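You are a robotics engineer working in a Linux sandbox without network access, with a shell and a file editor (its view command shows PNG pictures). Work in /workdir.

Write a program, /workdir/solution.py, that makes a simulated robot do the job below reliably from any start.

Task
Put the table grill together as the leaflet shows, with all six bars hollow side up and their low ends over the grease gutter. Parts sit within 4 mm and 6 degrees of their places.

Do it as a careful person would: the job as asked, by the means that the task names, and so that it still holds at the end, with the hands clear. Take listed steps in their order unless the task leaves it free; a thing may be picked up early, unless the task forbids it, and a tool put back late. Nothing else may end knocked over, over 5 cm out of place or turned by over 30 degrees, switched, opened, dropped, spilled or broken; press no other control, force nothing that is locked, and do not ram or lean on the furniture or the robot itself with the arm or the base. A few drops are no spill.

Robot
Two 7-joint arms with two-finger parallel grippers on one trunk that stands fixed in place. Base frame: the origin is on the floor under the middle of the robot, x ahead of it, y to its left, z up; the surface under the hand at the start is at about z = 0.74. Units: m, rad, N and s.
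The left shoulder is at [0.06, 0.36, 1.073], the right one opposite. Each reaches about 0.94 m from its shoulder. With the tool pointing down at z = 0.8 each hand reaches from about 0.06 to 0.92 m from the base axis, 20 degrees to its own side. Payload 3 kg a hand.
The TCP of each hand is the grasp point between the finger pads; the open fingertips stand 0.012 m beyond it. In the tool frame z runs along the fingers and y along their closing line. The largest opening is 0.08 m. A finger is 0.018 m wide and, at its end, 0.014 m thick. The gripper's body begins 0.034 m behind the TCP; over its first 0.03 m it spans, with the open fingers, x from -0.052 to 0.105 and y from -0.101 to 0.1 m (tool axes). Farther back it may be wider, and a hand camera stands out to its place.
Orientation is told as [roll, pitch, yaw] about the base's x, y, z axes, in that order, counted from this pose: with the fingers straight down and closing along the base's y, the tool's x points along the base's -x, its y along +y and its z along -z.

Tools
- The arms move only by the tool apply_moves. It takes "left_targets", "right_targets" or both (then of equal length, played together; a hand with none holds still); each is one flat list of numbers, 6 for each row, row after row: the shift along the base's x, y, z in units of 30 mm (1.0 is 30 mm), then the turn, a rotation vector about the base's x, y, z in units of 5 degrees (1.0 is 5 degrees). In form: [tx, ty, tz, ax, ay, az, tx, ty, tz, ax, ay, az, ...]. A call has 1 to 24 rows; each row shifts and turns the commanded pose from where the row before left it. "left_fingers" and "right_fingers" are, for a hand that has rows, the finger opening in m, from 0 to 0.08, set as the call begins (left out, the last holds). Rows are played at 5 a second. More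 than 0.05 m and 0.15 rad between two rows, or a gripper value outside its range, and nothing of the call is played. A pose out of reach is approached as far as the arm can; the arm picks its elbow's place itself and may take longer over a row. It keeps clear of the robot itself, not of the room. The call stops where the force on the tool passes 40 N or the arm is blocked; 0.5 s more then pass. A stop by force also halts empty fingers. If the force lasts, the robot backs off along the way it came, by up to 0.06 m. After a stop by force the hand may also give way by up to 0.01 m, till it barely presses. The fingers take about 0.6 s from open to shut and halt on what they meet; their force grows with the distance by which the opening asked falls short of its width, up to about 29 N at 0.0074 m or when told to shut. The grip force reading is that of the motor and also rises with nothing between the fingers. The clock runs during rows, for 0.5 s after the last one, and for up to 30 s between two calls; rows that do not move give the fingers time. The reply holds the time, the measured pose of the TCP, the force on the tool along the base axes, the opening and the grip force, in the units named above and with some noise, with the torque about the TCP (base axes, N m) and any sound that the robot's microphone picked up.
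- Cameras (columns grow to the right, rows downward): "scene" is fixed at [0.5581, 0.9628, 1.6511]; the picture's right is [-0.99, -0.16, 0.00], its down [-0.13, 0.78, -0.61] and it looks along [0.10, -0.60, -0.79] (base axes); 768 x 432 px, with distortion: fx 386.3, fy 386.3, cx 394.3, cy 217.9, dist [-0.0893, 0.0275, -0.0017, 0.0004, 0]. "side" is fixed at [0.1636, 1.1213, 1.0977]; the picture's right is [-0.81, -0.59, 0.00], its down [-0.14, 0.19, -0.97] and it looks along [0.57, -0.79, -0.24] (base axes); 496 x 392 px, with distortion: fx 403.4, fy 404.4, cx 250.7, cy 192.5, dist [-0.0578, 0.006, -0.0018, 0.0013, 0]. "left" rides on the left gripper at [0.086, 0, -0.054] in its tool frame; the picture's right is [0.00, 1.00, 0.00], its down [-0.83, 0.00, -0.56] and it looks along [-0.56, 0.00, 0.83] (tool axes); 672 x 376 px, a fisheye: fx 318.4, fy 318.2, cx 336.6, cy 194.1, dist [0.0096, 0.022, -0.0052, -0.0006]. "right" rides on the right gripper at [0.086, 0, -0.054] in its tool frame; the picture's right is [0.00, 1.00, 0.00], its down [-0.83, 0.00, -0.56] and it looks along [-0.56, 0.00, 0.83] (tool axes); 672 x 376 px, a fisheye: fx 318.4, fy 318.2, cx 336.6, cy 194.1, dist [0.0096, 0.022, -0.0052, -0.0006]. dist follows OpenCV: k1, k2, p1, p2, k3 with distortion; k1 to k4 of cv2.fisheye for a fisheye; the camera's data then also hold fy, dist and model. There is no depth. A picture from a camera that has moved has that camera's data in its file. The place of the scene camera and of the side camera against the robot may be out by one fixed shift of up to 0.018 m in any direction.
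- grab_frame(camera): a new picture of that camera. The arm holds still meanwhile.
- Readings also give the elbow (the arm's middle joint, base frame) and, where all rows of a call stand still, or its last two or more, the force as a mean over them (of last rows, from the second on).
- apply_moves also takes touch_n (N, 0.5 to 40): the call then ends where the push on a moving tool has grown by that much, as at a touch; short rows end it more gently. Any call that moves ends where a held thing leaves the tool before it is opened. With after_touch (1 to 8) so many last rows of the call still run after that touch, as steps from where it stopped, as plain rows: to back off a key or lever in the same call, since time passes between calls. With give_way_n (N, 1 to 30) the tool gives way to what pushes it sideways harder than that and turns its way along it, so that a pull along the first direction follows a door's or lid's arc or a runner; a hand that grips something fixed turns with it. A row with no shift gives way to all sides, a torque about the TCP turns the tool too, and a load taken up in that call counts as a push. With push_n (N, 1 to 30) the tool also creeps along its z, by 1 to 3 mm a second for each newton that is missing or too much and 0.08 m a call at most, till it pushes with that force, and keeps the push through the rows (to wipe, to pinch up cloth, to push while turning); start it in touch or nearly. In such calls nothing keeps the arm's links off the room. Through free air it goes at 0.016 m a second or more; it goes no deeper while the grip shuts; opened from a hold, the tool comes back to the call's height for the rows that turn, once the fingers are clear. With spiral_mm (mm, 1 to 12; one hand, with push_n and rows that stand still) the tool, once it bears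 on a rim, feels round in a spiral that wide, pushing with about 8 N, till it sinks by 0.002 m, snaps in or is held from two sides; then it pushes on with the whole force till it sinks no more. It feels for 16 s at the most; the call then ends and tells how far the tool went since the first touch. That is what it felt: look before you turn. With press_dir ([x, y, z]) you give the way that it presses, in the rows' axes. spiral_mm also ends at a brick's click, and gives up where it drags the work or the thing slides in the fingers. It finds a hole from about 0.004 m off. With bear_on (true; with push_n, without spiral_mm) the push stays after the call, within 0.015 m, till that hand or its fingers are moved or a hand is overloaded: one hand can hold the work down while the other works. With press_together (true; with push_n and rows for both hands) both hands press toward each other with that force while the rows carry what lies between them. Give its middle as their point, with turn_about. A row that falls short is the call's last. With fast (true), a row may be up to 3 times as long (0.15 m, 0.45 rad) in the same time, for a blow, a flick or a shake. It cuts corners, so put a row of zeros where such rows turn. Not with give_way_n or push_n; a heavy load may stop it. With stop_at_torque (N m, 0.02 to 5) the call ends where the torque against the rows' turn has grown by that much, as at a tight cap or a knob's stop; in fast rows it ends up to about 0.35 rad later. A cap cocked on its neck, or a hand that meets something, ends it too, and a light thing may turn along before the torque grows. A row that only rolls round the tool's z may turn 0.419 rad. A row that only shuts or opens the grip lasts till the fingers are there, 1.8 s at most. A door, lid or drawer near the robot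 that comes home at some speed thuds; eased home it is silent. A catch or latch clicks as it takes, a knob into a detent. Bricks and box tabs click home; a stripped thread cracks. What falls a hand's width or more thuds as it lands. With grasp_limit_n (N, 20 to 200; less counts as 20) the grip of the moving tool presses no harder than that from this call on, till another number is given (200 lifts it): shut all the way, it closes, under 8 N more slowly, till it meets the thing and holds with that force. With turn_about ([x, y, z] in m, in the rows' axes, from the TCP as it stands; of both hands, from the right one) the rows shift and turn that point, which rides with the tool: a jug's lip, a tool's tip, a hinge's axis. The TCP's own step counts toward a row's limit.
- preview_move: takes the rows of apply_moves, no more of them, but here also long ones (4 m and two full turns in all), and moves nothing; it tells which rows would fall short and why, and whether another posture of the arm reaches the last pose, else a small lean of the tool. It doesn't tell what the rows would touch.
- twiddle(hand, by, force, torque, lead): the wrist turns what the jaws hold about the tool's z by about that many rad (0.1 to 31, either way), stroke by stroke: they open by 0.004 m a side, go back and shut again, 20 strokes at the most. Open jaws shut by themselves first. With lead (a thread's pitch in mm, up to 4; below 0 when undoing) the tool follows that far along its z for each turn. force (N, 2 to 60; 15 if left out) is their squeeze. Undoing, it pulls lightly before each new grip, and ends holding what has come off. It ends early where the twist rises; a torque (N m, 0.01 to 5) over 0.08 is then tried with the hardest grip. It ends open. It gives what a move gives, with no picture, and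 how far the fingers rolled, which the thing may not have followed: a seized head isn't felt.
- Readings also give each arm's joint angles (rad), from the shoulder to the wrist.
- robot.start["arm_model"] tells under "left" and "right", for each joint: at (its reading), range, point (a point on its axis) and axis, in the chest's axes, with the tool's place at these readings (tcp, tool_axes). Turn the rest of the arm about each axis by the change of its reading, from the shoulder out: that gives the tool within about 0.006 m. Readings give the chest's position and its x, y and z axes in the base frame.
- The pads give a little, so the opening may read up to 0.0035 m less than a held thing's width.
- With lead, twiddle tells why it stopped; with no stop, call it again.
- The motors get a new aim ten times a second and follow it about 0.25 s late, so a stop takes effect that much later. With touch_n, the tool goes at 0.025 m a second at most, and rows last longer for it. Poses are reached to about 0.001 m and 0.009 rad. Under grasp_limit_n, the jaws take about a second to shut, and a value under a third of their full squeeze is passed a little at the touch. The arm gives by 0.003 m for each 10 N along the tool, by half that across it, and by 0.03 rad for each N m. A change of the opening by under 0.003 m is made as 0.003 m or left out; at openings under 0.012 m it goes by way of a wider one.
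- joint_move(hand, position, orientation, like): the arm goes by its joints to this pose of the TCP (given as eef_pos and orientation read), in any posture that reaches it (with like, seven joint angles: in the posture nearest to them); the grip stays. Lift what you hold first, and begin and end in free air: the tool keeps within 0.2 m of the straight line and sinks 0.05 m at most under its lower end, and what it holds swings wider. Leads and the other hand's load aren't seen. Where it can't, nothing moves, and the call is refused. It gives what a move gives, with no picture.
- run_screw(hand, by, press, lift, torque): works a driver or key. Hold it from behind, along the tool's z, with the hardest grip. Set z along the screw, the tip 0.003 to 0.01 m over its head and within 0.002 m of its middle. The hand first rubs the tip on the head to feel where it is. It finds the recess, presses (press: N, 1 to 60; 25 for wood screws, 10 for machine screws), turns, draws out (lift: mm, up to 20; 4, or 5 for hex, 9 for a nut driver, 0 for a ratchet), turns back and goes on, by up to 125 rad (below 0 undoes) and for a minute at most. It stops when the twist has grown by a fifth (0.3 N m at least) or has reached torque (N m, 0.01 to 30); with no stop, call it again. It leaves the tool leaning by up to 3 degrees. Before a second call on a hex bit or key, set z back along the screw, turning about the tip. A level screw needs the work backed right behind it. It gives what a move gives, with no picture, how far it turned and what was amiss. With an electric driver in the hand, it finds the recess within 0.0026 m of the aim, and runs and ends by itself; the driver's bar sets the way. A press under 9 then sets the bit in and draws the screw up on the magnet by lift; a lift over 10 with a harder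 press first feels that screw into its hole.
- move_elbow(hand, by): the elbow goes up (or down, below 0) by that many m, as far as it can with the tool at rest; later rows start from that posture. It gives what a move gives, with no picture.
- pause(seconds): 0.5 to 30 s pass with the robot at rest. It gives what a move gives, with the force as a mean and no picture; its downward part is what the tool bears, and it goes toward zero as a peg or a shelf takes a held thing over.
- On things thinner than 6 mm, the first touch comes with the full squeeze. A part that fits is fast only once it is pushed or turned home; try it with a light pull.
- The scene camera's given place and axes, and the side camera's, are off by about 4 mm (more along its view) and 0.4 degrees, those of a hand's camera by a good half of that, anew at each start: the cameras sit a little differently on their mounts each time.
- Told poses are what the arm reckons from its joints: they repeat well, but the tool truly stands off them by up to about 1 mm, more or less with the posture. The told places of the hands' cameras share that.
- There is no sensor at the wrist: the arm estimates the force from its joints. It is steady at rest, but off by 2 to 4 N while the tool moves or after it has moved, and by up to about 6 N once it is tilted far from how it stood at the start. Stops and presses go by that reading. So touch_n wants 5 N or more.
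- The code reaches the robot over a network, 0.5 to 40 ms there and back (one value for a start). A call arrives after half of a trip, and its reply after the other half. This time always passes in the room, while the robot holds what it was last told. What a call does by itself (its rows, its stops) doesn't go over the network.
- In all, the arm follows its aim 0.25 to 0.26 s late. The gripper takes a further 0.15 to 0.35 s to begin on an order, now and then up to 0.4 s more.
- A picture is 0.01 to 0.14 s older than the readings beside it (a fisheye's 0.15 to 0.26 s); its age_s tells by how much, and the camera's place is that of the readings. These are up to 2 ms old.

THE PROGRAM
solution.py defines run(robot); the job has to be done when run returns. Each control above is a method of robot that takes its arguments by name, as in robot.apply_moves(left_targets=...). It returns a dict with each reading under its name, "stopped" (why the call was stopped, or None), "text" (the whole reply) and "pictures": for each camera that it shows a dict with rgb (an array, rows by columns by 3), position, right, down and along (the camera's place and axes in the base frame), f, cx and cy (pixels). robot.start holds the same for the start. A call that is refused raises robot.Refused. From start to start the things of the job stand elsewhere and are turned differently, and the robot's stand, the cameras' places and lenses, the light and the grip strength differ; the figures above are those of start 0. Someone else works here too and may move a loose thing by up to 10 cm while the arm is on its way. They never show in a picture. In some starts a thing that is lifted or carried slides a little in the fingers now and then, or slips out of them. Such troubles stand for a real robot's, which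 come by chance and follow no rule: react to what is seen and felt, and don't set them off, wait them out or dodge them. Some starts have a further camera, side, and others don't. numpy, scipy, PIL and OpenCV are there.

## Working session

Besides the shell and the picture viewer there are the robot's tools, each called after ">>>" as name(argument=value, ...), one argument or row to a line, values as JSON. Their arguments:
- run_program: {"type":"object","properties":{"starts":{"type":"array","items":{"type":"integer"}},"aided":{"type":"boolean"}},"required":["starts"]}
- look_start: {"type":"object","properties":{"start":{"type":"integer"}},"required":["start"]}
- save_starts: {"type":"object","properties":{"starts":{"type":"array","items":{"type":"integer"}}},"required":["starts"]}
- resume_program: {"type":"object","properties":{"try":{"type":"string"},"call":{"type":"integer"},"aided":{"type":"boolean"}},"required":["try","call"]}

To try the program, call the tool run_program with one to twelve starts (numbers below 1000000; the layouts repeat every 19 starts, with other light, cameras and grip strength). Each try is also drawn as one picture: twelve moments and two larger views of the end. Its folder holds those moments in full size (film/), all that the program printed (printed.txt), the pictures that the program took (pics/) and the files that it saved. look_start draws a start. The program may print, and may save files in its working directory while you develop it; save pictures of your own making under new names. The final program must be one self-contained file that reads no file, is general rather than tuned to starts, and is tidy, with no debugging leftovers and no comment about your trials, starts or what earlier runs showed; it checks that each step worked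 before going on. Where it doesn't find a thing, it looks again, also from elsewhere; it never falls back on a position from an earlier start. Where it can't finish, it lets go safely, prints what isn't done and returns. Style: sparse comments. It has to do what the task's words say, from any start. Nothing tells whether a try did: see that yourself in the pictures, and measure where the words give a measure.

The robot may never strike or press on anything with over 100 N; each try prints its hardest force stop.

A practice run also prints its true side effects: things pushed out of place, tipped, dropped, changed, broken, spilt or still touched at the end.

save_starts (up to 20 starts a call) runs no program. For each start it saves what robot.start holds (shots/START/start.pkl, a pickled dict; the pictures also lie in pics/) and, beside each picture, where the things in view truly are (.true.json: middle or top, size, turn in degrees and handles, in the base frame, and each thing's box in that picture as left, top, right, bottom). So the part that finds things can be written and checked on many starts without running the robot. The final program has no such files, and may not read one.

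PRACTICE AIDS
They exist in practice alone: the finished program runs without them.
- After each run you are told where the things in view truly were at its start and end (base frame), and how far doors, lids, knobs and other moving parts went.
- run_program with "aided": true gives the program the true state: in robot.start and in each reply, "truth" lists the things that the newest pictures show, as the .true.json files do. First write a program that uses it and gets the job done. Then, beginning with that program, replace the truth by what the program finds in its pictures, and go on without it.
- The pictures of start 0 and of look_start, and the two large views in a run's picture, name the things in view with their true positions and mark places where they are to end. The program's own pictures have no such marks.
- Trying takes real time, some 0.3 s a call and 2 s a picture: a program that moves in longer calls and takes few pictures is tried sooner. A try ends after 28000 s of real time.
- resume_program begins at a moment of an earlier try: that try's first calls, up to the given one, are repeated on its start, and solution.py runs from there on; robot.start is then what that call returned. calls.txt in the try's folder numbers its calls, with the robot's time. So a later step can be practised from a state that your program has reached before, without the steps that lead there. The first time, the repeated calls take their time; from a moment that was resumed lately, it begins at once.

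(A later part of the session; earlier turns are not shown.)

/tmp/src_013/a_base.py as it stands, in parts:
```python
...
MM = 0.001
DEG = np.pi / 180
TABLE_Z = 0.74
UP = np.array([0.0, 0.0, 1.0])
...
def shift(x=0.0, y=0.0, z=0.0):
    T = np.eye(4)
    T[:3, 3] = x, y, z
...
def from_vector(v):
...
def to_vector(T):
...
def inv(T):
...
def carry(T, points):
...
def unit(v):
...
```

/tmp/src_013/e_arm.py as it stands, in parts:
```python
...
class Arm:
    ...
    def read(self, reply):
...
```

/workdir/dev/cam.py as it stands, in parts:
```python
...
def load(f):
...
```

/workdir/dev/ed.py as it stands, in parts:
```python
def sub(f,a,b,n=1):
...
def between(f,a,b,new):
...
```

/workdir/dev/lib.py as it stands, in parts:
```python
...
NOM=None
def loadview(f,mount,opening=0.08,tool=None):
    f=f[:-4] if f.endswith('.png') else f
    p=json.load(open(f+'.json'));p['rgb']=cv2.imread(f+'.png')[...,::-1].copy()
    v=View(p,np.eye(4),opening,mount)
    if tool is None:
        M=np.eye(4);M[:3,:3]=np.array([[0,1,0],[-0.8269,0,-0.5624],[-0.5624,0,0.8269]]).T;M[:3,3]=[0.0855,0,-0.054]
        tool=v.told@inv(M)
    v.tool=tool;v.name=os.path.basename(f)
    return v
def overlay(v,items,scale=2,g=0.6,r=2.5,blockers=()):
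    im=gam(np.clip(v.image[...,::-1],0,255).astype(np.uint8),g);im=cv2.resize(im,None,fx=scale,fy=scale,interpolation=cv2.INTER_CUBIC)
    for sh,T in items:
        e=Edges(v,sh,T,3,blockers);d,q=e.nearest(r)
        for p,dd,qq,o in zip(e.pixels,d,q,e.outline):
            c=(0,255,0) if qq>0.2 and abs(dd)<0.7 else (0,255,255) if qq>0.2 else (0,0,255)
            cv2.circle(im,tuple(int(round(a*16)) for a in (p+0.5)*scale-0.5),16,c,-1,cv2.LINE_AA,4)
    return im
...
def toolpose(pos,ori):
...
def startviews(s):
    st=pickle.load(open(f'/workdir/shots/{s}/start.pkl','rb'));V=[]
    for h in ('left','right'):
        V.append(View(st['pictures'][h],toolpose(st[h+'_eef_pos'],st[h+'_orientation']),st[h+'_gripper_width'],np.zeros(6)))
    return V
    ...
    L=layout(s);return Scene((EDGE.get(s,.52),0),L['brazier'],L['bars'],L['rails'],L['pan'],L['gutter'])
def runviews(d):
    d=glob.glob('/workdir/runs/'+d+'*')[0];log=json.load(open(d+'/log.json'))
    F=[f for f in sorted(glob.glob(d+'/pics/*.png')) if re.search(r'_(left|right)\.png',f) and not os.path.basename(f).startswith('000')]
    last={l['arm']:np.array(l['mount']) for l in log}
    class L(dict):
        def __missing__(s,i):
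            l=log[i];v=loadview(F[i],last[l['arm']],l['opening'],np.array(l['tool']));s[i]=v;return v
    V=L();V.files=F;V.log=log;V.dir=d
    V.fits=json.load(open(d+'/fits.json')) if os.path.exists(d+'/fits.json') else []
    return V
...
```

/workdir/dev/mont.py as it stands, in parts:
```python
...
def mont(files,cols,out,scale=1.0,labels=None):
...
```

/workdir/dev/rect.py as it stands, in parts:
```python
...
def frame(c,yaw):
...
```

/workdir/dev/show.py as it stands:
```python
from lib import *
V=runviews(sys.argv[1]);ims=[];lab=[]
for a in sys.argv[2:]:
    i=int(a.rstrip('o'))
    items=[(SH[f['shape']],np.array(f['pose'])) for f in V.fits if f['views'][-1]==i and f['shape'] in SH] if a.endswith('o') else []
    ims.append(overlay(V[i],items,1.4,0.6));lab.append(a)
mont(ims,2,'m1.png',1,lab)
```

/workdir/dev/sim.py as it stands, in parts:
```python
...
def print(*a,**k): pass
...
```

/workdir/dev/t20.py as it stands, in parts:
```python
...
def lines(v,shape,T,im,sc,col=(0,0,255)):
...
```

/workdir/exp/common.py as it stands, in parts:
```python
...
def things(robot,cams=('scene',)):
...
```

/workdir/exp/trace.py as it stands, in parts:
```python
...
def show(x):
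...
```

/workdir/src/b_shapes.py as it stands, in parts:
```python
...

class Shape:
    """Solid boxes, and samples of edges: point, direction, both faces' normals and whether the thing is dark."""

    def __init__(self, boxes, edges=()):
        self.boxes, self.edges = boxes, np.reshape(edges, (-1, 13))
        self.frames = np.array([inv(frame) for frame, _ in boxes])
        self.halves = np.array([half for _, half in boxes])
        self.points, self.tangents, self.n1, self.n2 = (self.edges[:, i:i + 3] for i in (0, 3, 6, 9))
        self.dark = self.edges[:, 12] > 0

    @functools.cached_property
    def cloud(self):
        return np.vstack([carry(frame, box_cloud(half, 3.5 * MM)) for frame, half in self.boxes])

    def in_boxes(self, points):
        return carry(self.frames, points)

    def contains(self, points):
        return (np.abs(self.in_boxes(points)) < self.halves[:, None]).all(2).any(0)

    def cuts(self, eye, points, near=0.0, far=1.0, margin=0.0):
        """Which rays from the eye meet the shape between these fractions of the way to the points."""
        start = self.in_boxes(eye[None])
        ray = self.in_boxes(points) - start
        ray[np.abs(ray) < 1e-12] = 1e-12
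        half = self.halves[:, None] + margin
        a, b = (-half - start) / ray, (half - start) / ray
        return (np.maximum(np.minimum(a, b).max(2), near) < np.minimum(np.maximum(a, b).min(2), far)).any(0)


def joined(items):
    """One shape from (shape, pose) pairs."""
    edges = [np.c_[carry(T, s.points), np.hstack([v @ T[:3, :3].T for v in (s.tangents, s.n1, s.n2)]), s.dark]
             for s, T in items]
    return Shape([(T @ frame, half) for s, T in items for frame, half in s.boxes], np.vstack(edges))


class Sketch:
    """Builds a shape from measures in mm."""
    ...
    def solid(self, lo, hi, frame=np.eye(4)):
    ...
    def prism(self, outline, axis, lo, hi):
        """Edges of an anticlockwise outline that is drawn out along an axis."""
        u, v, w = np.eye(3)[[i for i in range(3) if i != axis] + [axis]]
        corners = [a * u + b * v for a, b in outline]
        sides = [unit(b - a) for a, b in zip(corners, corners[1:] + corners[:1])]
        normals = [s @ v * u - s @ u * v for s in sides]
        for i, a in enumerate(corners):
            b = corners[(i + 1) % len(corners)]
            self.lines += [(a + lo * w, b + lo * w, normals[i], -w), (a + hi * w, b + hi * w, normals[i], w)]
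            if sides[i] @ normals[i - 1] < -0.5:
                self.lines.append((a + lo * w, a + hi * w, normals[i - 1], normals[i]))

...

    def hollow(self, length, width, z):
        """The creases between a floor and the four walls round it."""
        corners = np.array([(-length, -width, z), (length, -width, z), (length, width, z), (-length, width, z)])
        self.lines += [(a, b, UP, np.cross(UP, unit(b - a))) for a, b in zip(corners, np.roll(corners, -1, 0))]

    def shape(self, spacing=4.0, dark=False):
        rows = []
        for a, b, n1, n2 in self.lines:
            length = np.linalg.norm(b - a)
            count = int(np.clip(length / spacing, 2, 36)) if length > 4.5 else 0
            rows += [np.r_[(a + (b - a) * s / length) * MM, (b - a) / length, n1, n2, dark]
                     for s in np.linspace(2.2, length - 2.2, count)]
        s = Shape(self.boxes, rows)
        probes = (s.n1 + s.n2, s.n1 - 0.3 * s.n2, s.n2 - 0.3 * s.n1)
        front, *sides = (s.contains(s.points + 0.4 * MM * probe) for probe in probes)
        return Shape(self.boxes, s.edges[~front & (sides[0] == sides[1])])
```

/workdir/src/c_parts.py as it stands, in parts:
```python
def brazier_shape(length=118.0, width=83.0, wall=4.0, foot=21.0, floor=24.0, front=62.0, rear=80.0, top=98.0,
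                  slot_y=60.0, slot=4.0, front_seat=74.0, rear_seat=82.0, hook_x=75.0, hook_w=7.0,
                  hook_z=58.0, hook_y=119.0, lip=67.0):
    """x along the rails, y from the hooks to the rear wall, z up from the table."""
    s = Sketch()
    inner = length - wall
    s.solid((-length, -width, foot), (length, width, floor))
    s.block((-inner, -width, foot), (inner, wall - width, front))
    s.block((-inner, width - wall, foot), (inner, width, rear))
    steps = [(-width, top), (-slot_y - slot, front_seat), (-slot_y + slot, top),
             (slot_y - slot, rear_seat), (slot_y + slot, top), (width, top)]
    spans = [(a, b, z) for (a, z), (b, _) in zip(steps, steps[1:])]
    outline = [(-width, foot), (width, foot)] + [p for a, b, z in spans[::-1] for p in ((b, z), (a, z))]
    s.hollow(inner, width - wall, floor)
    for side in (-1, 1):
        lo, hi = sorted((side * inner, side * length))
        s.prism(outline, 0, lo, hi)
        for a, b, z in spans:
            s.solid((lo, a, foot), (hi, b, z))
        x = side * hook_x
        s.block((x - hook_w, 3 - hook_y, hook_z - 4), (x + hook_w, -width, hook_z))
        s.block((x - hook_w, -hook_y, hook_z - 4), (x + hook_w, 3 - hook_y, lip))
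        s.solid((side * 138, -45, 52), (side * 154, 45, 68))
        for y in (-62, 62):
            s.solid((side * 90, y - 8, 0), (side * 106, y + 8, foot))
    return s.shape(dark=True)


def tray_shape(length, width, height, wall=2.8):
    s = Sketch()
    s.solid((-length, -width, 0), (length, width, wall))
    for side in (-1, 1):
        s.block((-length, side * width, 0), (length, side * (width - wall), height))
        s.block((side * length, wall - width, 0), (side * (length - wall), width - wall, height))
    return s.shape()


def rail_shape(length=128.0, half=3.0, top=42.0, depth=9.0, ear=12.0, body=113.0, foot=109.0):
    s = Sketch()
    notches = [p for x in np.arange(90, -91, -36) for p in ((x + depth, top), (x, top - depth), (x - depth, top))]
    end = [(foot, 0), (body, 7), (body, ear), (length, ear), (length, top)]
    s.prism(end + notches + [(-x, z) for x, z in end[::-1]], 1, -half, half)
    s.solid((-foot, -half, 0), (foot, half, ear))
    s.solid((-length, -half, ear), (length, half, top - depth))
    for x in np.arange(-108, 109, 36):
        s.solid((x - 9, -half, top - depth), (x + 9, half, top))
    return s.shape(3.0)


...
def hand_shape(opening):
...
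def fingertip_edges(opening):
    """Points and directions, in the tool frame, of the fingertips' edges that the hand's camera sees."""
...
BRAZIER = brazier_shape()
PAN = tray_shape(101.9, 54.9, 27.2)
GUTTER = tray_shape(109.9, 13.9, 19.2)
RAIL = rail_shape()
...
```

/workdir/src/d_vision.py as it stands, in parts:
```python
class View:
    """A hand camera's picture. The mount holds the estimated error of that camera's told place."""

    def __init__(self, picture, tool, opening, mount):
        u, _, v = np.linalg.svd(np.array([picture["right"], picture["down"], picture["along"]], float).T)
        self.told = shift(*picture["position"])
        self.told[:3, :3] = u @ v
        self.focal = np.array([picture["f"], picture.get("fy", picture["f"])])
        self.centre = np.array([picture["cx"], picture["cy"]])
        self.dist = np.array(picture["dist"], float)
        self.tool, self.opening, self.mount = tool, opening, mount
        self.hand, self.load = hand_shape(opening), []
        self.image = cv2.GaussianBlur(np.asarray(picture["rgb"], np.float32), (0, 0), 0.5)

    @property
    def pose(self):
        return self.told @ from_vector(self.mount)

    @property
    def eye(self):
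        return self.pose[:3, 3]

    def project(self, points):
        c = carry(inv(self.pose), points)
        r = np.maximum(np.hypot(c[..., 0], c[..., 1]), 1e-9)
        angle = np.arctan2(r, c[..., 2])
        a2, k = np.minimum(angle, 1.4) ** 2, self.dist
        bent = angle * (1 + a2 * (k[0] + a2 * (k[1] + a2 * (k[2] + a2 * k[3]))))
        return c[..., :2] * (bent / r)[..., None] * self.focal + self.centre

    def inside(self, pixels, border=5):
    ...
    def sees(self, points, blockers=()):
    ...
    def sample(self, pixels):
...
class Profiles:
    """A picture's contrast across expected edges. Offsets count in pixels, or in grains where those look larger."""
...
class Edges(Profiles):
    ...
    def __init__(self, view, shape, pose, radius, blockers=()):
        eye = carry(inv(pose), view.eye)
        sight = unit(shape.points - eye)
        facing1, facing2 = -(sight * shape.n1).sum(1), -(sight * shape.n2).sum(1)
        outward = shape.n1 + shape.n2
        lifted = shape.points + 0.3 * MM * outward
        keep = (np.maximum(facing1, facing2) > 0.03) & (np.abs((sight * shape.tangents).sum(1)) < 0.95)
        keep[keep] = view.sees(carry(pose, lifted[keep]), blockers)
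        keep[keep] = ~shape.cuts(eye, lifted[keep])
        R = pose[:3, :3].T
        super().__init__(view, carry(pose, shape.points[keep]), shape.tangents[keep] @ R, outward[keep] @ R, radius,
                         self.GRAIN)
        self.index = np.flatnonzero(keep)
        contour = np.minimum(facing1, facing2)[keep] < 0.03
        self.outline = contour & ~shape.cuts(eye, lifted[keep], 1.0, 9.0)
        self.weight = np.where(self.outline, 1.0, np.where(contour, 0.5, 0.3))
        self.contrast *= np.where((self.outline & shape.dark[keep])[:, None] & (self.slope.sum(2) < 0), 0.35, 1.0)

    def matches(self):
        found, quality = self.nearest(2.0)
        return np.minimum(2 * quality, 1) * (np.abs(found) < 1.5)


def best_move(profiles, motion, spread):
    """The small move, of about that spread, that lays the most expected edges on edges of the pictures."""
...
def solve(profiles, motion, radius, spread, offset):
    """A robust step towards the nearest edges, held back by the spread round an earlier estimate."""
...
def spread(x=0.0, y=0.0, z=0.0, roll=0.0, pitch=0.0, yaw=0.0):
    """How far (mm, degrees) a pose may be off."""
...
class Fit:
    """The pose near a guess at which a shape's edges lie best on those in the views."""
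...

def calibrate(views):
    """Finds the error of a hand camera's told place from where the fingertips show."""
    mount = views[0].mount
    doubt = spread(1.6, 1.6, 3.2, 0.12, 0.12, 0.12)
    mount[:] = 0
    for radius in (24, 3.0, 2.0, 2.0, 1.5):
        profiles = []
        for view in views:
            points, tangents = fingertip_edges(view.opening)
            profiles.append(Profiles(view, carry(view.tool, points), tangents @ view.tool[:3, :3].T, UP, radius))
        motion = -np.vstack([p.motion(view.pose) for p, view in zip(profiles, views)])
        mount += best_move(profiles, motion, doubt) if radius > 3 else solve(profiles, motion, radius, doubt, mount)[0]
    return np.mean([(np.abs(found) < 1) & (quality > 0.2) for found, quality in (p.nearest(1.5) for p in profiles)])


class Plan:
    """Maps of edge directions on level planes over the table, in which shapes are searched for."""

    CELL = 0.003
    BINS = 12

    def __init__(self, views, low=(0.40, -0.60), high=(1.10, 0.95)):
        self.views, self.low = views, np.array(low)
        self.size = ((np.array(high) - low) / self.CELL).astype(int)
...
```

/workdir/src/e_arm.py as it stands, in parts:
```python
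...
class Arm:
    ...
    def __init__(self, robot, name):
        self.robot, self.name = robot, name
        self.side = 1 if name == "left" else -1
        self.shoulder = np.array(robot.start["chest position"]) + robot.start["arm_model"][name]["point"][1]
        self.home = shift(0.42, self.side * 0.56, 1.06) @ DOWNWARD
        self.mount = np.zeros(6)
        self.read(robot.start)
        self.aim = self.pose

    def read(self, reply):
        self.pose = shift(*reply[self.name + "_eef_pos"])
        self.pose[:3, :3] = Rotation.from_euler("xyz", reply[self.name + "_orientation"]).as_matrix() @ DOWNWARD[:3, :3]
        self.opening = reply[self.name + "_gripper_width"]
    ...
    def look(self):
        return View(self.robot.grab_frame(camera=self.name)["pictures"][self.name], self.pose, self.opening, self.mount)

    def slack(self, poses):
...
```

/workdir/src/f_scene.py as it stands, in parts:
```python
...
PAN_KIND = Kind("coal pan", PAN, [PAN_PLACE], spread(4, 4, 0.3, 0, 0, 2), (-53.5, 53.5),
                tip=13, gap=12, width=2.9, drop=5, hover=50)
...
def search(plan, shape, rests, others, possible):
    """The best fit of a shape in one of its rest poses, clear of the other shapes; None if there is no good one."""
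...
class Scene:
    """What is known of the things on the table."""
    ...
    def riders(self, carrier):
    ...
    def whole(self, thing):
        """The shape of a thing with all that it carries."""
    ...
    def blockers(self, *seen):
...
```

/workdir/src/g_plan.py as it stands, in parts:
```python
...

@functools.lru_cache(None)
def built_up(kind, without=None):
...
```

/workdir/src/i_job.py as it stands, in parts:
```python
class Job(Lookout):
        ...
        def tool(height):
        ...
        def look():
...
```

```bash
cd /workdir/dev; cat > t23.py <<'E'
from lib import *
N=np.eye(4);N[:3,:3]=np.array([[0,1,0],[-0.8269,0,-0.5624],[-0.5624,0,0.8269]]).T;N[:3,3]=[0.0855,0,-0.054]
u,_,w=np.linalg.svd(N[:3,:3]);N[:3,:3]=u@w
sc=np.r_[[MM]*3,[DEG]*3]
for d in sorted(glob.glob('/workdir/runs/020*')+glob.glob('/workdir/runs/013*')):
    V=runviews(os.path.basename(d))
    for a in ('left','right'):
        I=[i for i,l in enumerate(V.log) if l['arm']==a]
        tools=np.array([V.log[i]['tool'] for i in I]);told=[]
        for i in I:
            p=json.load(open(V.files[i][:-4]+'.json'));T=shift(*p['position']);T[:3,:3]=np.array([p['right'],p['down'],p['along']]).T;told.append(T)
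        told=np.array(told)
        # told position = tool.p + R m + b
        A=np.concatenate([np.c_[T[:3,:3],np.eye(3)] for T in tools]);y=(told[:,:3,3]-tools[:,:3,3]).ravel()
        x,*_=np.linalg.lstsq(np.vstack([A,0.02*np.eye(6)[3:]]),np.r_[y,0,0,0],rcond=None)
        rot=np.array([to_vector(inv(T@N)@C)[3:] for T,C in zip(tools,told)])/DEG
        v=V[I[0]];cal=to_vector(inv(N)@inv(v.tool)@v.pose)/sc;calp=(inv(v.tool)@v.pose)[:3,3]/MM
        print(os.path.basename(d)[:12].ljust(12),a[0],len(I),'m',(x[:3]/MM).round(1),'b',(x[3:]/MM).round(1),'res %.2f'%((A@x-y).std()/MM),'rot',rot.mean(0).round(2),rot.std(0).round(2),'calibrated',calp.round(1),cal[3:].round(2))
E
OMP_NUM_THREADS=1 python3 t23.py
```

```text
013_start3   l 27 m [ 85.5   0.1 -54.2] b [0.7 1.2 0.8] res 0.13 rot [ 0.02 -0.03 -0.04] [0.04 0.04 0.04] calibrated [ 80.3  -1.7 -48.6] [ 0.02  0.02 -0.05]
013_start3   r 71 m [ 85.6  -0.  -54.5] b [ 0.9  0.1 -0.4] res 0.16 rot [ 0.04  0.02 -0.01] [0.04 0.05 0.04] calibrated [ 84.8   0.8 -54. ] [ 0.1 -0.  -0.1]
013_start4   l 27 m [ 85.6  -0.  -54.8] b [-0.7  1.2  0.1] res 0.15 rot [ 0.04 -0.05  0.02] [0.04 0.04 0.04] calibrated [ 88.    1.8 -55.8] [ 0.08 -0.02 -0.06]
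013_start4   r 3 m [ 86.7   0.8 -55. ] b [ 1.3  0.  -1. ] res 0.09 rot [0.06 0.01 0.03] [0.02 0.03 0.01] calibrated [ 85.4   0.8 -54. ] [ 0.05 -0.02  0.02]
013_start5   l 15 m [ 85.6   0.  -54.8] b [-0.8  1.   0.1] res 0.17 rot [-0.04  0.11 -0.07] [0.05 0.06 0.04] calibrated [ 85.7   1.7 -54.8] [-0.17  0.04 -0.02]
013_start5   r 8 m [ 85.8   0.  -55.1] b [ 0.3  0.8 -1. ] res 0.14 rot [-0.02  0.01 -0.14] [0.07 0.05 0.03] calibrated [ 83.8   3.  -49.7] [-0.03  0.17 -0.13]
013_start6   l 67 m [ 85.6  -0.1 -54.4] b [0.8 1.2 0.5] res 0.16 rot [ 0.01  0.04 -0.02] [0.04 0.04 0.04] calibrated [ 85.2  -1.3 -55.9] [-0.04 -0.06 -0.02]
013_start6   r 3 m [ 86.8  -0.1 -53.3] b [2.1 0.  0.5] res 0.10 rot [-0.06  0.01 -0.04] [0.01 0.02 0.03] calibrated [ 84.7   0.  -53.7] [-0.07 -0.02 -0.01]
013_start7   l 58 m [ 86.3   0.  -54.3] b [0.6 1.5 0.3] res 0.16 rot [-0.02 -0.05  0.  ] [0.05 0.04 0.04] calibrated [ 83.    0.3 -55.6] [ 0.01 -0.1   0.02]
013_start7   r 35 m [ 85.6   0.8 -54.5] b [ 0.9 -0.5 -0.5] res 0.14 rot [ 0.05 -0.05 -0.01] [0.04 0.05 0.03] calibrated [ 84.   -0.4 -53.2] [ 0.09 -0.02  0.03]
013_start8   l 77 m [ 85.6  -0.  -54.5] b [0.1 1.3 0.4] res 0.16 rot [ 0.01 -0.03  0.03] [0.03 0.03 0.04] calibrated [ 87.5  -0.2 -57.2] [-0.03 -0.02  0.06]
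013_start8   r 30 m [ 85.7  -0.  -54.6] b [ 0.7  0.4 -0.5] res 0.16 rot [ 0.02 -0.02  0.05] [0.03 0.04 0.03] calibrated [ 87.6   2.1 -56. ] [ 0.03 -0.01  0.03]
020_start100 l 32 m [ 85.6   0.  -54.5] b [0.1 1.7 0.5] res 0.15 rot [-0.06  0.02 -0.08] [0.04 0.07 0.05] calibrated [ 85.6   0.8 -54.6] [ 0.01 -0.03 -0.12]
020_start100 r 57 m [ 85.7  -0.  -54.8] b [ 0.9  0.6 -0.9] res 0.15 rot [-0.01 -0.02 -0.12] [0.07 0.04 0.04] calibrated [ 84.3  -2.9 -55.9] [-0.03 -0.02 -0.03]
020_start101 l 53 m [ 85.7  -0.  -54.7] b [-1.1  0.1  0.2] res 0.16 rot [ 0.   -0.01 -0.02] [0.04 0.03 0.04] calibrated [ 86.9  -1.7 -58.6] [-0.06 -0.06  0.1 ]
020_start101 r 30 m [ 85.7   0.1 -54.2] b [-0.4  0.5 -0.1] res 0.18 rot [ 0.02 -0.   -0.  ] [0.03 0.04 0.03] calibrated [ 85.4   1.  -53.8] [0.1  0.03 0.13]
020_start102 l 53 m [ 85.6   0.  -54.5] b [-0.2  1.2  0.4] res 0.16 rot [ 0.02 -0.02  0.04] [0.04 0.04 0.04] calibrated [ 83.4   1.7 -53. ] [ 0.02 -0.02 -0.09]
020_start102 r 41 m [ 85.7  -0.  -54.6] b [ 0.6  0.6 -0.5] res 0.16 rot [ 0.   -0.01  0.05] [0.03 0.03 0.04] calibrated [ 87.2   0.  -55.8] [-0.01 -0.02  0.08]
020_start103 l 49 m [ 85.7  -0.  -55.1] b [-1.  -0.7 -0.1] res 0.15 rot [-0.01 -0.04 -0.01] [0.06 0.05 0.05] calibrated [ 86.4   0.5 -56.6] [0.03 0.03 0.08]
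020_start103 r 27 m [ 85.7  -0.  -54.6] b [-0.8  0.3 -0.5] res 0.15 rot [ 0.07 -0.02 -0.01] [0.04 0.05 0.04] calibrated [ 88.3   0.4 -57.4] [ 0.02 -0.1  -0.15]
020_start104 l 41 m [ 85.6  -0.  -54.6] b [-1.4 -0.8  0.4] res 0.15 rot [ 0.06 -0.    0.03] [0.04 0.06 0.05] calibrated [ 87.6  -1.2 -58.3] [ 0.06 -0.1  -0.09]
020_start104 r 7 m [ 83.8  -1.5 -54. ] b [-2.6  1.8  0.3] res 0.13 rot [0.07 0.05 0.06] [0.02 0.02 0.05] calibrated [ 87.    0.4 -57.3] [0.06 0.06 0.17]
020_start105 l 83 m [ 85.6   0.  -54.6] b [0.1 1.5 0.4] res 0.15 rot [-0.01  0.03  0.02] [0.04 0.04 0.04] calibrated [ 84.2   0.8 -55. ] [-0.03 -0.   -0.04]
020_start105 r 9 m [ 85.4  -0.4 -54.4] b [ 0.8  0.8 -0.5] res 0.12 rot [-0.03  0.03  0.  ] [0.05 0.03 0.05] calibrated [ 85.5   1.4 -54.2] [-0.1   0.12  0.07]
```

```bash
cd /workdir/dev; cat ed.py; cp -r ../src /tmp/src_020; python3 - <<'E'
from ed import *
between('d','class View:','    def project(self, points):','''class View:
    """A hand camera's picture. The mount is that camera's pose in the tool frame."""

    def __init__(self, picture, tool, opening, mount):
        self.focal = np.array([picture["f"], picture.get("fy", picture["f"])])
        self.centre = np.array([picture["cx"], picture["cy"]])
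        self.dist = np.array(picture["dist"], float)
        self.tool, self.opening, self.mount = tool, opening, mount
        self.hand, self.load = hand_shape(opening), []
        self.image = cv2.GaussianBlur(np.asarray(picture["rgb"], np.float32), (0, 0), 0.5)

    @property
    def pose(self):
        return self.tool @ self.mount

    @property
    def eye(self):
        return self.pose[:3, 3]

''')
between('d','def calibrate(views):','class Plan:','''def calibrate(views):
    """Corrects a hand camera's mount from where the fingertips show."""
    mount, told, error = views[0].mount, views[0].mount.copy(), np.zeros(6)
    doubt = spread(2, 2, 3, 0.15, 0.15, 0.15)
    for radius in (24, 3.0, 2.0, 2.0, 1.5):
        profiles = []
        for view in views:
            points, tangents = fingertip_edges(view.opening)
            profiles.append(Profiles(view, carry(view.tool, points), tangents @ view.tool[:3, :3].T, UP, radius))
        motion = -np.vstack([p.motion(view.pose) for p, view in zip(profiles, views)])
        error += best_move(profiles, motion, doubt) if radius > 3 else solve(profiles, motion, radius, doubt, error)[0]
        mount[:] = told @ from_vector(error)


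''')
sub('e','''        self.mount = np.zeros(6)
        self.read(robot.start)
        self.aim = self.pose
''','''        self.read(robot.start)
        self.aim = self.pose
        picture = robot.start["pictures"][name]
        axes = Rotation.from_matrix(np.array([picture["right"], picture["down"], picture["along"]]).T)
        self.mount = inv(self.pose) @ from_vector(np.r_[picture["position"], axes.as_rotvec()])
''')
sub('e','''        return View(self.robot.grab_frame(camera=self.name)["pictures"][self.name], self.pose, self.opening, self.mount)
''','''        reply = self.robot.grab_frame(camera=self.name)
        self.read(reply)
        return View(reply["pictures"][self.name], self.pose, self.opening, self.mount)
''')
E
grep -n "between\|def sub" ed.py; sed -n 1,22p ../src/d_vision.py | head -5; grep -n "mount" ../exp/*.py mkresume.py | cut -c1-150; sed -n 1,6p ../runs/020_start105/calls.txt | cut -c1-200
```

```text
def sub(f,a,b,n=1):
    f='/workdir/'+(f if '/' in f else 'src/'+[x for x in __import__('os').listdir('/workdir/src') if x.startswith(f+'_')][0])
    s=open(f).read();assert s.count(a)>=1,(f,a);open(f,'w').write(s.replace(a,b) if n==0 else s.replace(a,b,n))
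def between(f,a,b,new):
    f='/workdir/'+(f if '/' in f else 'src/'+[x for x in __import__('os').listdir('/workdir/src') if x.startswith(f+'_')][0])
    s=open(f).read();i=s.index(a);j=s.index(b,i) if b else len(s);open(f,'w').write(s[:i]+new+s[j:])
1:def sub(f,a,b,n=1):
4:def between(f,a,b,new):
class View:
    """A hand camera's picture. The mount is that camera's pose in the tool frame."""

    def __init__(self, picture, tool, opening, mount):
        self.focal = np.array([picture["f"], picture.get("fy", picture["f"])])
../exp/common.py:25:    v=_look(self);LOG.append(dict(arm=self.name,tool=self.pose.tolist(),opening=self.opening,mount=self.mount.tolist()));json.dump
../exp/state.py:1:STATE={'call': 220, 'view': 67, 'front': [0.5160000000000001, 0.0], 'mounts': [[-0.0022864844288604364, 0.00015538536044751056, -0.0
../exp/state.py:5:    for a,m in zip(self.arms,STATE['mounts']): a.mount[:]=m
../exp/trace.py:47:    SNAPS.append(dict(call=NCALL[0],view=len(LOG),front=list(S.front),mounts=[a.mount.tolist() for a in j.arms],things=[dict(seat=t
../exp/x2.py:8:    print('cal',calibrate([v0,v1]),A.mount/MM)
mkresume.py:16:    for a,m in zip(self.arms,STATE['mounts']): a.mount[:]=m
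1 0.1 s grab_frame
2 0.1 s grab_frame
3 3.5 s apply_moves
4 6.4 s apply_moves
5 6.4 s grab_frame
6 9.2 s apply_moves
```

```bash
cd /workdir/dev; python3 - <<'E'
from ed import *
between('dev/lib.py','def loadview(','def overlay(','''def nominal(p,tool):
    return inv(tool)@from_vector(np.r_[p['position'],Rotation.from_matrix(np.array([p['right'],p['down'],p['along']]).T).as_rotvec()])
def loadview(f,mount,opening,tool):
    f=f[:-4] if f.endswith('.png') else f
    p=json.load(open(f+'.json'));p['rgb']=cv2.imread(f+'.png')[...,::-1].copy()
    v=View(p,tool,opening,nominal(p,tool) if mount is None else mount);v.name=os.path.basename(f)
    return v
''')
between('dev/lib.py','def runviews(d):','SH=dict','''def runviews(d,recal=False):
    d=glob.glob('/workdir/runs/'+d+'*')[0];log=json.load(open(d+'/log.json'))
    F=[f for f in sorted(glob.glob(d+'/pics/*.png')) if re.search(r'_(left|right)\\.png',f) and not os.path.basename(f).startswith('000')]
    last={l['arm']:np.array(l['mount']) for l in log}
    if recal or last['left'].shape!=(4,4):
        if recal or not os.path.exists(d+'/mounts.pkl'):
            for a in last:
                I=[i for i in range(6) if log[i]['arm']==a];m=loadview(F[I[0]],None,0.08,np.array(log[I[0]]['tool'])).mount
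                calibrate([loadview(F[i],m,log[i]['opening'],np.array(log[i]['tool'])) for i in I]);last[a]=m
            pickle.dump(last,open(d+'/mounts.pkl','wb'))
        last=pickle.load(open(d+'/mounts.pkl','rb'))
    class L(dict):
        def __missing__(s,i):
            l=log[i];v=loadview(F[i],last[l['arm']],l['opening'],np.array(l['tool']));v.n=i;s[i]=v;return v
    V=L();V.files=F;V.log=log;V.dir=d;V.mounts=last
    V.fits=json.load(open(d+'/fits.json')) if os.path.exists(d+'/fits.json') else []
    V.snaps=json.load(open(d+'/snaps.json')) if os.path.exists(d+'/snaps.json') else []
    return V
def runs(*pre): return [os.path.basename(d) for p in pre for d in sorted(glob.glob('/workdir/runs/'+p+'*'))]
def viewscene(V,i):
    """The scene as the program knew it at the last snapshot before view i."""
    s=[x for x in V.snaps if x['view']<=i]
    if not s: return None
    s=s[-1];I=np.eye(4);S=Scene(tuple(s['front']),I,I,I,I,I)
    arm=Arm.__new__(Arm);arm.pose=V[i].tool;arm.name=V.log[i]['arm']
    for t,d in zip(S.things,s['things']):
        c=d['carrier'];t.seat=np.array(d['seat']);t.place=d['place'];t.lost=d['lost']
        t.carrier=None if c is None else arm if isinstance(c,str) else S.things[c]
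    return S
def truecentre(V,i,thing):
    """The true centre (and yaw) nearest to the thing in view i, or None."""
    key=thing.name.split()[-1];mid=middle(thing,thing.pose)
    c=[t for t in V.log[i].get('truth',[]) if key in t[0] and 'block' not in t[0]]
    return min(c,key=lambda t:np.linalg.norm(t[1]-mid))[1:] if c else None
def middle(thing,pose): return carry(pose,[0,0,thing.kind.top/2] if thing.kind else [0,-0.018,0.049])
''')
sub('dev/lib.py',"st[h+'_gripper_width'],np.zeros(6)))","st[h+'_gripper_width'],nominal(st['pictures'][h],toolpose(st[h+'_eef_pos'],st[h+'_orientation']))))")
E
cat > t24.py <<'E'
from lib import *
# single-view brazier fits against the truth, by arm
allr=[]
for r in runs(*sys.argv[1:]):
    V=runviews(r,True);E={'left':[],'right':[]}
    for i in range(6,len(V.log),2):
        S=viewscene(V,i);b=S.brazier;t=truecentre(V,i,b)
        if not t or np.linalg.norm(t[0]-middle(b,b.pose))>0.008: continue
        v=V[i];v.load=[(p.shape,p.pose) for p in S.parts if p.held]
        if v.sees(carry(b.pose,BRAZIER.points)).mean()<0.5: continue
        f=Fit(S.whole(b),shift(z=TABLE_Z-b.pose[2,3])@b.pose,[v],spread(3,3,1,0,0,1),S.blockers(b,*S.riders(b)))
        e=(middle(b,f.pose)-t[0])/MM;E[V.log[i]['arm']].append(np.r_[e,f.support])
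    for a,e in E.items():
        if len(e)>2: e=np.array(e);print(r,a[0],len(e),'mean',e.mean(0).round(2),'sd',e.std(0).round(2),'max',np.abs(e-e.mean(0)).max(0).round(1)[:3])
E
OMP_NUM_THREADS=1 python3 t24.py 020
```

```text
020_start100 l 8 mean [-0.77 -0.23 -0.01  0.93] sd [0.43 0.64 0.3  0.03] max [0.7 1.1 0.7]
020_start100 r 18 mean [ 0.28 -0.56 -0.41  0.91] sd [0.48 0.7  0.35 0.03] max [1.1 1.7 0.6]
020_start101 l 12 mean [-0.82 -0.07 -0.43  0.93] sd [0.31 0.23 0.36 0.04] max [0.5 0.4 0.6]
020_start101 r 9 mean [ 0.13 -1.15 -0.16  0.93] sd [0.28 0.23 0.52 0.01] max [0.5 0.4 0.9]Traceback (most recent call last):
  File "/workdir/dev/t24.py", line 7, in <module>
    S=viewscene(V,i);b=S.brazier;t=truecentre(V,i,b)
                       ^^^^^^^^^
AttributeError: 'NoneType' object has no attribute 'brazier'
```

```bash
cd /workdir/dev; sed -i 's/        S=viewscene(V,i);b=S.brazier;t=truecentre(V,i,b)/        S=viewscene(V,i)\n        if S is None: continue\n        b=S.brazier;t=truecentre(V,i,b)/' t24.py; cat > t25.py <<'E'
from lib import *
# tomography of tray cross-sections: signed and unsigned gradient accumulated in (u,z)
data={'coal pan':[],'gutter':[]}
for r in runs('020'):
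    V=runviews(r)
    for i in range(6,min(len(V.log),56)):
        S=viewscene(V,i)
        if S is None: continue
        v=V[i]
        for p in S.parts:
            if p.name not in data or (p.place is not None and any(q.place is not None for q in S.parts[4:])): continue
            if p.kind is PAN_KIND and any(q.place is not None or q.held for q in S.parts[1:3]): continue
            t=truecentre(V,i,p)
            if not t or np.linalg.norm(t[0]-middle(p,p.pose))>0.014: continue
            T=shift(*(np.array(t[0])-middle(p,p.pose))*[1,1,0])@p.pose
            v.load=[(q.shape,q.pose) for q in S.parts if q.held and q is not p]
            B=S.blockers(p)
            if v.sees(carry(T,p.shape.points),B).mean()<0.3 or np.linalg.norm(v.eye-T[:3,3])>0.3: continue
            f=Fit(p.shape,T,[v],spread(0.3,1,0.7,0.5*p.held,0.5*p.held,0.7),B,8)
            data[p.name].append((v,f.pose,B,p.held,r,i))
ims=[];lab=[]
for name,L,W,H in (('coal pan',101.9,54.9,27.2),('gutter',109.9,13.9,19.2)):
    print(name,len(data[name]))
    us,zs=np.arange(-9,4.01,0.2),np.arange(-3,H+4,0.2)
    for axis in (0,1):
        acc=np.zeros((len(zs),len(us)));sg=acc.copy();n=acc.copy()
        for v,T,B,held,r,i in data[name]:
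            for side in (-1,1):
                for s in np.linspace(-1,1,5)*((W-8) if axis==0 else (L-15)):
                    P=np.zeros((len(zs),len(us),3));P[...,axis]=side*((L,W)[axis]+us);P[...,1-axis]=s;P[...,2]=zs[:,None]
                    mid=carry(T,P[[0,-1],len(us)//2]*MM)
                    if not v.sees(mid[1:],B).all(): continue
                    px=v.project(carry(T,P*MM));out=np.zeros(3);out[axis]=side*0.35
                    a,b=(np.linalg.norm(v.sample(v.project(carry(T,(P+k*out)*MM))),axis=2) for k in (1,-1))
                    g=(a-b)/(a+b+80)
                    e=carry(inv(T),v.eye)/MM;ang=np.degrees(np.arctan2((L,W)[axis]-side*e[axis],e[2]-H))
                    acc+=np.minimum(np.abs(g),0.08)*v.inside(px);sg+=np.clip(g,-.08,.08)*v.inside(px);n+=v.inside(px)
        for M,cm in ((acc/n/(acc/n).max(),cv2.COLORMAP_INFERNO),(0.5+0.5*sg/n/np.abs(sg/n).max(),cv2.COLORMAP_JET)):
            im=cv2.applyColorMap((M[::-1]*255).astype(np.uint8),cm);im=cv2.resize(im,None,fx=3,fy=3)
            for u in range(-8,4,2): x=int((u-us[0])/0.2*3+1);cv2.line(im,(x,0),(x,12 if u else im.shape[0]),(255,255,255),1)
            for z in range(0,int(H)+4,5): y=int((zs[-1]-z)/0.2*3+1);cv2.line(im,(0,y),(10,y),(255,255,255),1)
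            im=np.pad(im,((525-im.shape[0],0),(0,4),(0,0)));ims.append(im);lab.append(name[-3:]+' '+'end side'.split()[axis])
mont(ims,8,'m1.png',1,lab)
E
OMP_NUM_THREADS=1 python3 t25.py
```

```text
coal pan 59
gutter 80
```

View /workdir/dev/m1.png

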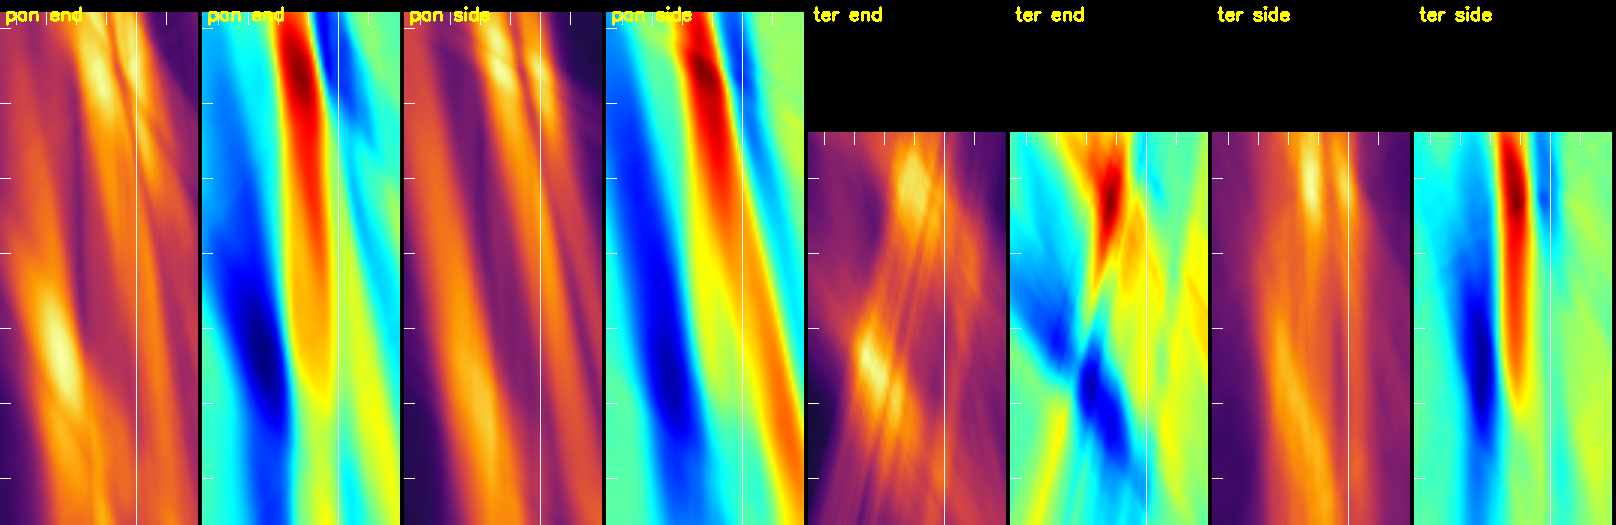

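```bash
cd /workdir/dev; cat > t26.py <<'E'
from lib import *
# tray fits from perturbed guesses against the truth
rng=np.random.default_rng(0);R={}
for r in runs(*sys.argv[1:]):
    V=runviews(r)
    for i in range(6,min(len(V.log),60)):
        S=viewscene(V,i)
        if S is None: continue
        v=V[i]
        for p in S.parts:
            if p.name not in ('coal pan','gutter') or (p.place is not None and any(q.place is not None or q.held for q in S.parts[4:])): continue
            if p.kind is PAN_KIND and any(q.place is not None or q.held for q in S.parts[1:3]): continue
            t=truecentre(V,i,p)
            if not t or np.linalg.norm(t[0]-middle(p,p.pose))>0.014: continue
            T=shift(*(np.array(t[0])-middle(p,p.pose))*[1,1,0])@p.pose
            v.load=[(q.shape,q.pose) for q in S.parts if q.held and q is not p]
            B=S.blockers(p)
            if v.sees(carry(T,p.shape.points),B).mean()<(0.2 if p.held else 0.55) or np.linalg.norm(v.eye-T[:3,3])>0.3: continue
            for k in range(2):
                G=T@from_vector(rng.normal(size=6)*spread(4,0.3 if p.held else 1.5,0.3,0,0,0.3))
                if p.held: f=Fit(p.shape,G,[v],spread(5,0.4,1,1,1,0.3),B,24,inv(p.seat))
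                else: f=Fit(p.shape,G,[v],spread(5,2,0.5,0,0,1),B,20)
                e=(middle(p,f.pose)-t[0])@T[:3,:3]/MM
                R.setdefault((p.name,'held' if p.held else 'table' if p.place is None else 'placed'),[]).append((e,f.support,r[-3:],i))
for k,l in R.items():
    e=np.array([x[0] for x in l]);s=np.array([x[1] for x in l])
    print(k,len(l),'rms',np.sqrt((e**2).mean(0)).round(1),'med',np.median(np.abs(e),0).round(1),'sup %.2f min %.2f'%(s.mean(),s.min()),'bad',['%s:%d %.0f'%(x[2],x[3],x[0][0]) for x in l if np.abs(x[0][:2]).max()>2.4][:9])
E
OMP_NUM_THREADS=1 python3 t26.py 020 & 
sleep 3; python3 - <<'E'
from ed import *
between('b','class Shape:','    @functools','''class Shape:
    """Solid boxes, and samples of edges: point, direction, both faces' normals, and whether the picture gets
    brighter (1) or darker (-1) outwards, on the shape's outline and within it."""

    def __init__(self, boxes, edges=()):
        self.boxes, self.edges = boxes, np.reshape(edges, (-1, 14))
        self.frames = np.array([inv(frame) for frame, _ in boxes])
        self.halves = np.array([half for _, half in boxes])
        self.points, self.tangents, self.n1, self.n2, self.shades = np.split(self.edges, [3, 6, 9, 12], axis=1)

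''')
sub('b','(s.tangents, s.n1, s.n2)]), s.dark]','(s.tangents, s.n1, s.n2)]), s.shades]')
sub('b','[(a + lo * w, b + lo * w, normals[i], -w), (a + hi * w, b + hi * w, normals[i], w)]','[(a + lo * w, b + lo * w, normals[i], -w, 0), (a + hi * w, b + hi * w, normals[i], w, 0)]')
sub('b','normals[i - 1], normals[i]))','normals[i - 1], normals[i], 0))')
between('b','    def hollow(','    def shape(','''    def ring(self, length, width, z, level, inward, shade=0, corner=0.0):
        """The edges between a level face, which looks up (1) or down (-1), and four walls with rounded corners."""
        corners = np.array([(-length, -width, z), (length, -width, z), (length, width, z), (-length, width, z)])
        for a, b in zip(corners, np.roll(corners, -1, 0)):
            along = unit(b - a)
            self.lines.append((a + corner * along, b - corner * along, level * UP, inward * np.cross(UP, along), shade))

''')
sub('b','for a, b, n1, n2 in self.lines:','for a, b, n1, n2, shade in self.lines:')
sub('b','n1, n2, dark]','n1, n2, dark, shade]')
sub('c','s.hollow(inner, width - wall, floor)','s.ring(inner, width - wall, floor, 1, 1)')
between('c','def tray_shape','def rail_shape','''def tray_shape(length, width, height, corner, wall=2.2, floor=5.5):
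    """The floor is given as high as the rounding at the walls' foot makes it look."""
    s = Sketch()
    s.solid((-length, -width, 0), (length, width, floor))
    for side in (-1, 1):
        s.solid((-length, side * width, 0), (length, side * (width - wall), height))
        s.solid((side * length, -width, 0), (side * (length - wall), width, height))
    s.ring(length, width, 0, -1, -1, 0, corner)
    s.ring(length, width, height, 1, -1, 0, corner)
    s.ring(length - wall, width - wall, height, 1, 1, -1, corner - wall)
    s.ring(length - 4.1, width - 4.1, floor, 1, 1, 1, corner - 4.1)
    return s.shape(1.6)


''')
sub('c','tray_shape(101.9, 54.9, 27.2)','tray_shape(101.7, 54.7, 26.9, 6.0)')
sub('c','tray_shape(109.9, 13.9, 19.2)','tray_shape(109.7, 13.7, 18.8, 4.1)')
between('d','        self.weight = np.where(self.outline','    def matches','''        shade = np.where(self.outline, *shape.shades[keep].T)
        self.weight = np.where(self.outline | (shade != 0), 1.0, np.where(contour, 0.5, 0.3))
        self.contrast *= np.where(shade[:, None] * self.slope.sum(2) < 0, 0.35, 1.0)

''')
E
wait; echo NEW; OMP_NUM_THREADS=1 python3 t26.py 020
```

```text
('gutter', 'table') 54 rms [3.7 1.1 0.7] med [1.  0.8 0.6] sup 0.87 min 0.66 bad ['100:7 -4', '100:7 0', '101:6 13', '101:37 -5', '101:37 -3', '102:11 -5', '102:41 12', '102:42 -3', '102:42 -3']
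('gutter', 'held') 56 rms [2.9 0.7 1. ] med [1.  0.3 0.5] sup 0.92 min 0.80 bad ['100:9 3', '100:9 6', '100:10 6', '101:8 -3', '101:8 -4', '101:9 5', '101:10 5', '101:10 -4', '102:14 -4']
('coal pan', 'table') 30 rms [1.  0.7 1. ] med [0.5 0.4 0.8] sup 0.89 min 0.76 bad ['104:19 3', '104:19 3']
('coal pan', 'held') 34 rms [1.4 0.4 1.4] med [0.4 0.3 0.8] sup 0.93 min 0.75 bad ['101:22 -3', '102:22 -5', '102:22 3', '103:13 -2']
('coal pan', 'placed') 50 rms [1.  0.7 0.9] med [0.4 0.6 0.8] sup 0.98 min 0.92 bad ['105:22 -3', '105:22 -3']
('gutter', 'placed') 22 rms [2.1 2.1 3.1] med [1.4 1.1 1.7] sup 0.86 min 0.67 bad ['100:42 -2', '102:46 -3', '102:46 -3', '102:48 5', '102:48 5', '102:49 1', '102:49 1']
NEW
('gutter', 'table') 52 rms [2.7 0.7 0.8] med [0.5 0.6 0.7] sup 0.87 min 0.56 bad ['102:41 11', '103:15 -10', '103:21 -8', '103:21 -8']
('gutter', 'held') 56 rms [1.5 0.4 0.8] med [0.5 0.3 0.4] sup 0.95 min 0.78 bad ['101:9 -2', '101:9 -4', '101:10 5', '105:8 4', '105:8 3', '105:9 -2', '105:10 6', '105:10 -3']
('coal pan', 'table') 30 rms [3.7 0.9 0.8] med [0.4 0.4 0.7] sup 0.90 min 0.77 bad ['105:14 -20']
('coal pan', 'held') 34 rms [0.7 0.4 1.3] med [0.4 0.3 0.7] sup 0.94 min 0.90 bad []
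('coal pan', 'placed') 50 rms [0.7 0.8 0.9] med [0.5 0.5 0.7] sup 0.99 min 0.90 bad ['105:22 -1']
('gutter', 'placed') 22 rms [1.5 1.9 3.5] med [0.9 1.  1.8] sup 0.86 min 0.65 bad ['102:46 -2', '102:46 -4', '102:48 -1', '102:48 3', '102:49 1', '102:49 1']
```

```bash
cd /workdir/dev; python3 - <<'E'
from ed import *
between('d','        outward = shape.n1 + shape.n2','        shade = np','''        contour = np.minimum(facing1, facing2) < 0.03
        lifted = shape.points + 0.3 * MM * (shape.n1 + shape.n2)
        keep = (np.maximum(facing1, facing2) > 0.03) & (np.abs((sight * shape.tangents).sum(1)) < 0.95)
        keep[keep] = view.sees(carry(pose, lifted[keep]), blockers)
        keep[keep] = ~shape.cuts(eye, lifted[keep])
        outward, R = shape.n2 + np.where(contour, 1, -1)[:, None] * shape.n1, pose[:3, :3].T
        super().__init__(view, carry(pose, shape.points[keep]), shape.tangents[keep] @ R, outward[keep] @ R, radius,
                         self.GRAIN)
        self.outline = contour[keep] & ~shape.cuts(eye, lifted[keep], 1.0, 9.0)
''')
sub('d','np.where(contour, 0.5, 0.3)','np.where(contour[keep], 0.5, 0.3)')
E
OMP_NUM_THREADS=1 python3 t26.py 020;  OMP_NUM_THREADS=1 python3 show.py 020_start102 41 45 46 48 49 50
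```

```text
('gutter', 'table') 52 rms [2.7 0.7 0.8] med [0.5 0.6 0.7] sup 0.87 min 0.59 bad ['102:41 11', '103:15 -10', '103:21 -8', '103:21 -8']
('gutter', 'held') 56 rms [1.5 0.4 0.8] med [0.5 0.3 0.4] sup 0.95 min 0.78 bad ['101:9 -2', '101:9 -4', '101:10 5', '105:8 4', '105:8 3', '105:9 -2', '105:10 6', '105:10 -3']
('coal pan', 'table') 30 rms [3.7 0.9 0.8] med [0.5 0.4 0.7] sup 0.91 min 0.76 bad ['105:14 -20']
('coal pan', 'held') 34 rms [0.8 0.4 1.3] med [0.4 0.2 0.7] sup 0.95 min 0.90 bad ['102:21 -2']
('coal pan', 'placed') 50 rms [0.7 0.8 0.9] med [0.5 0.6 0.7] sup 0.99 min 0.90 bad ['105:22 -1']
('gutter', 'placed') 22 rms [1.4 1.9 3.5] med [0.9 1.  1.8] sup 0.86 min 0.67 bad ['102:46 -2', '102:46 -4', '102:48 -1', '102:48 -1', '102:49 1', '102:49 1']
```

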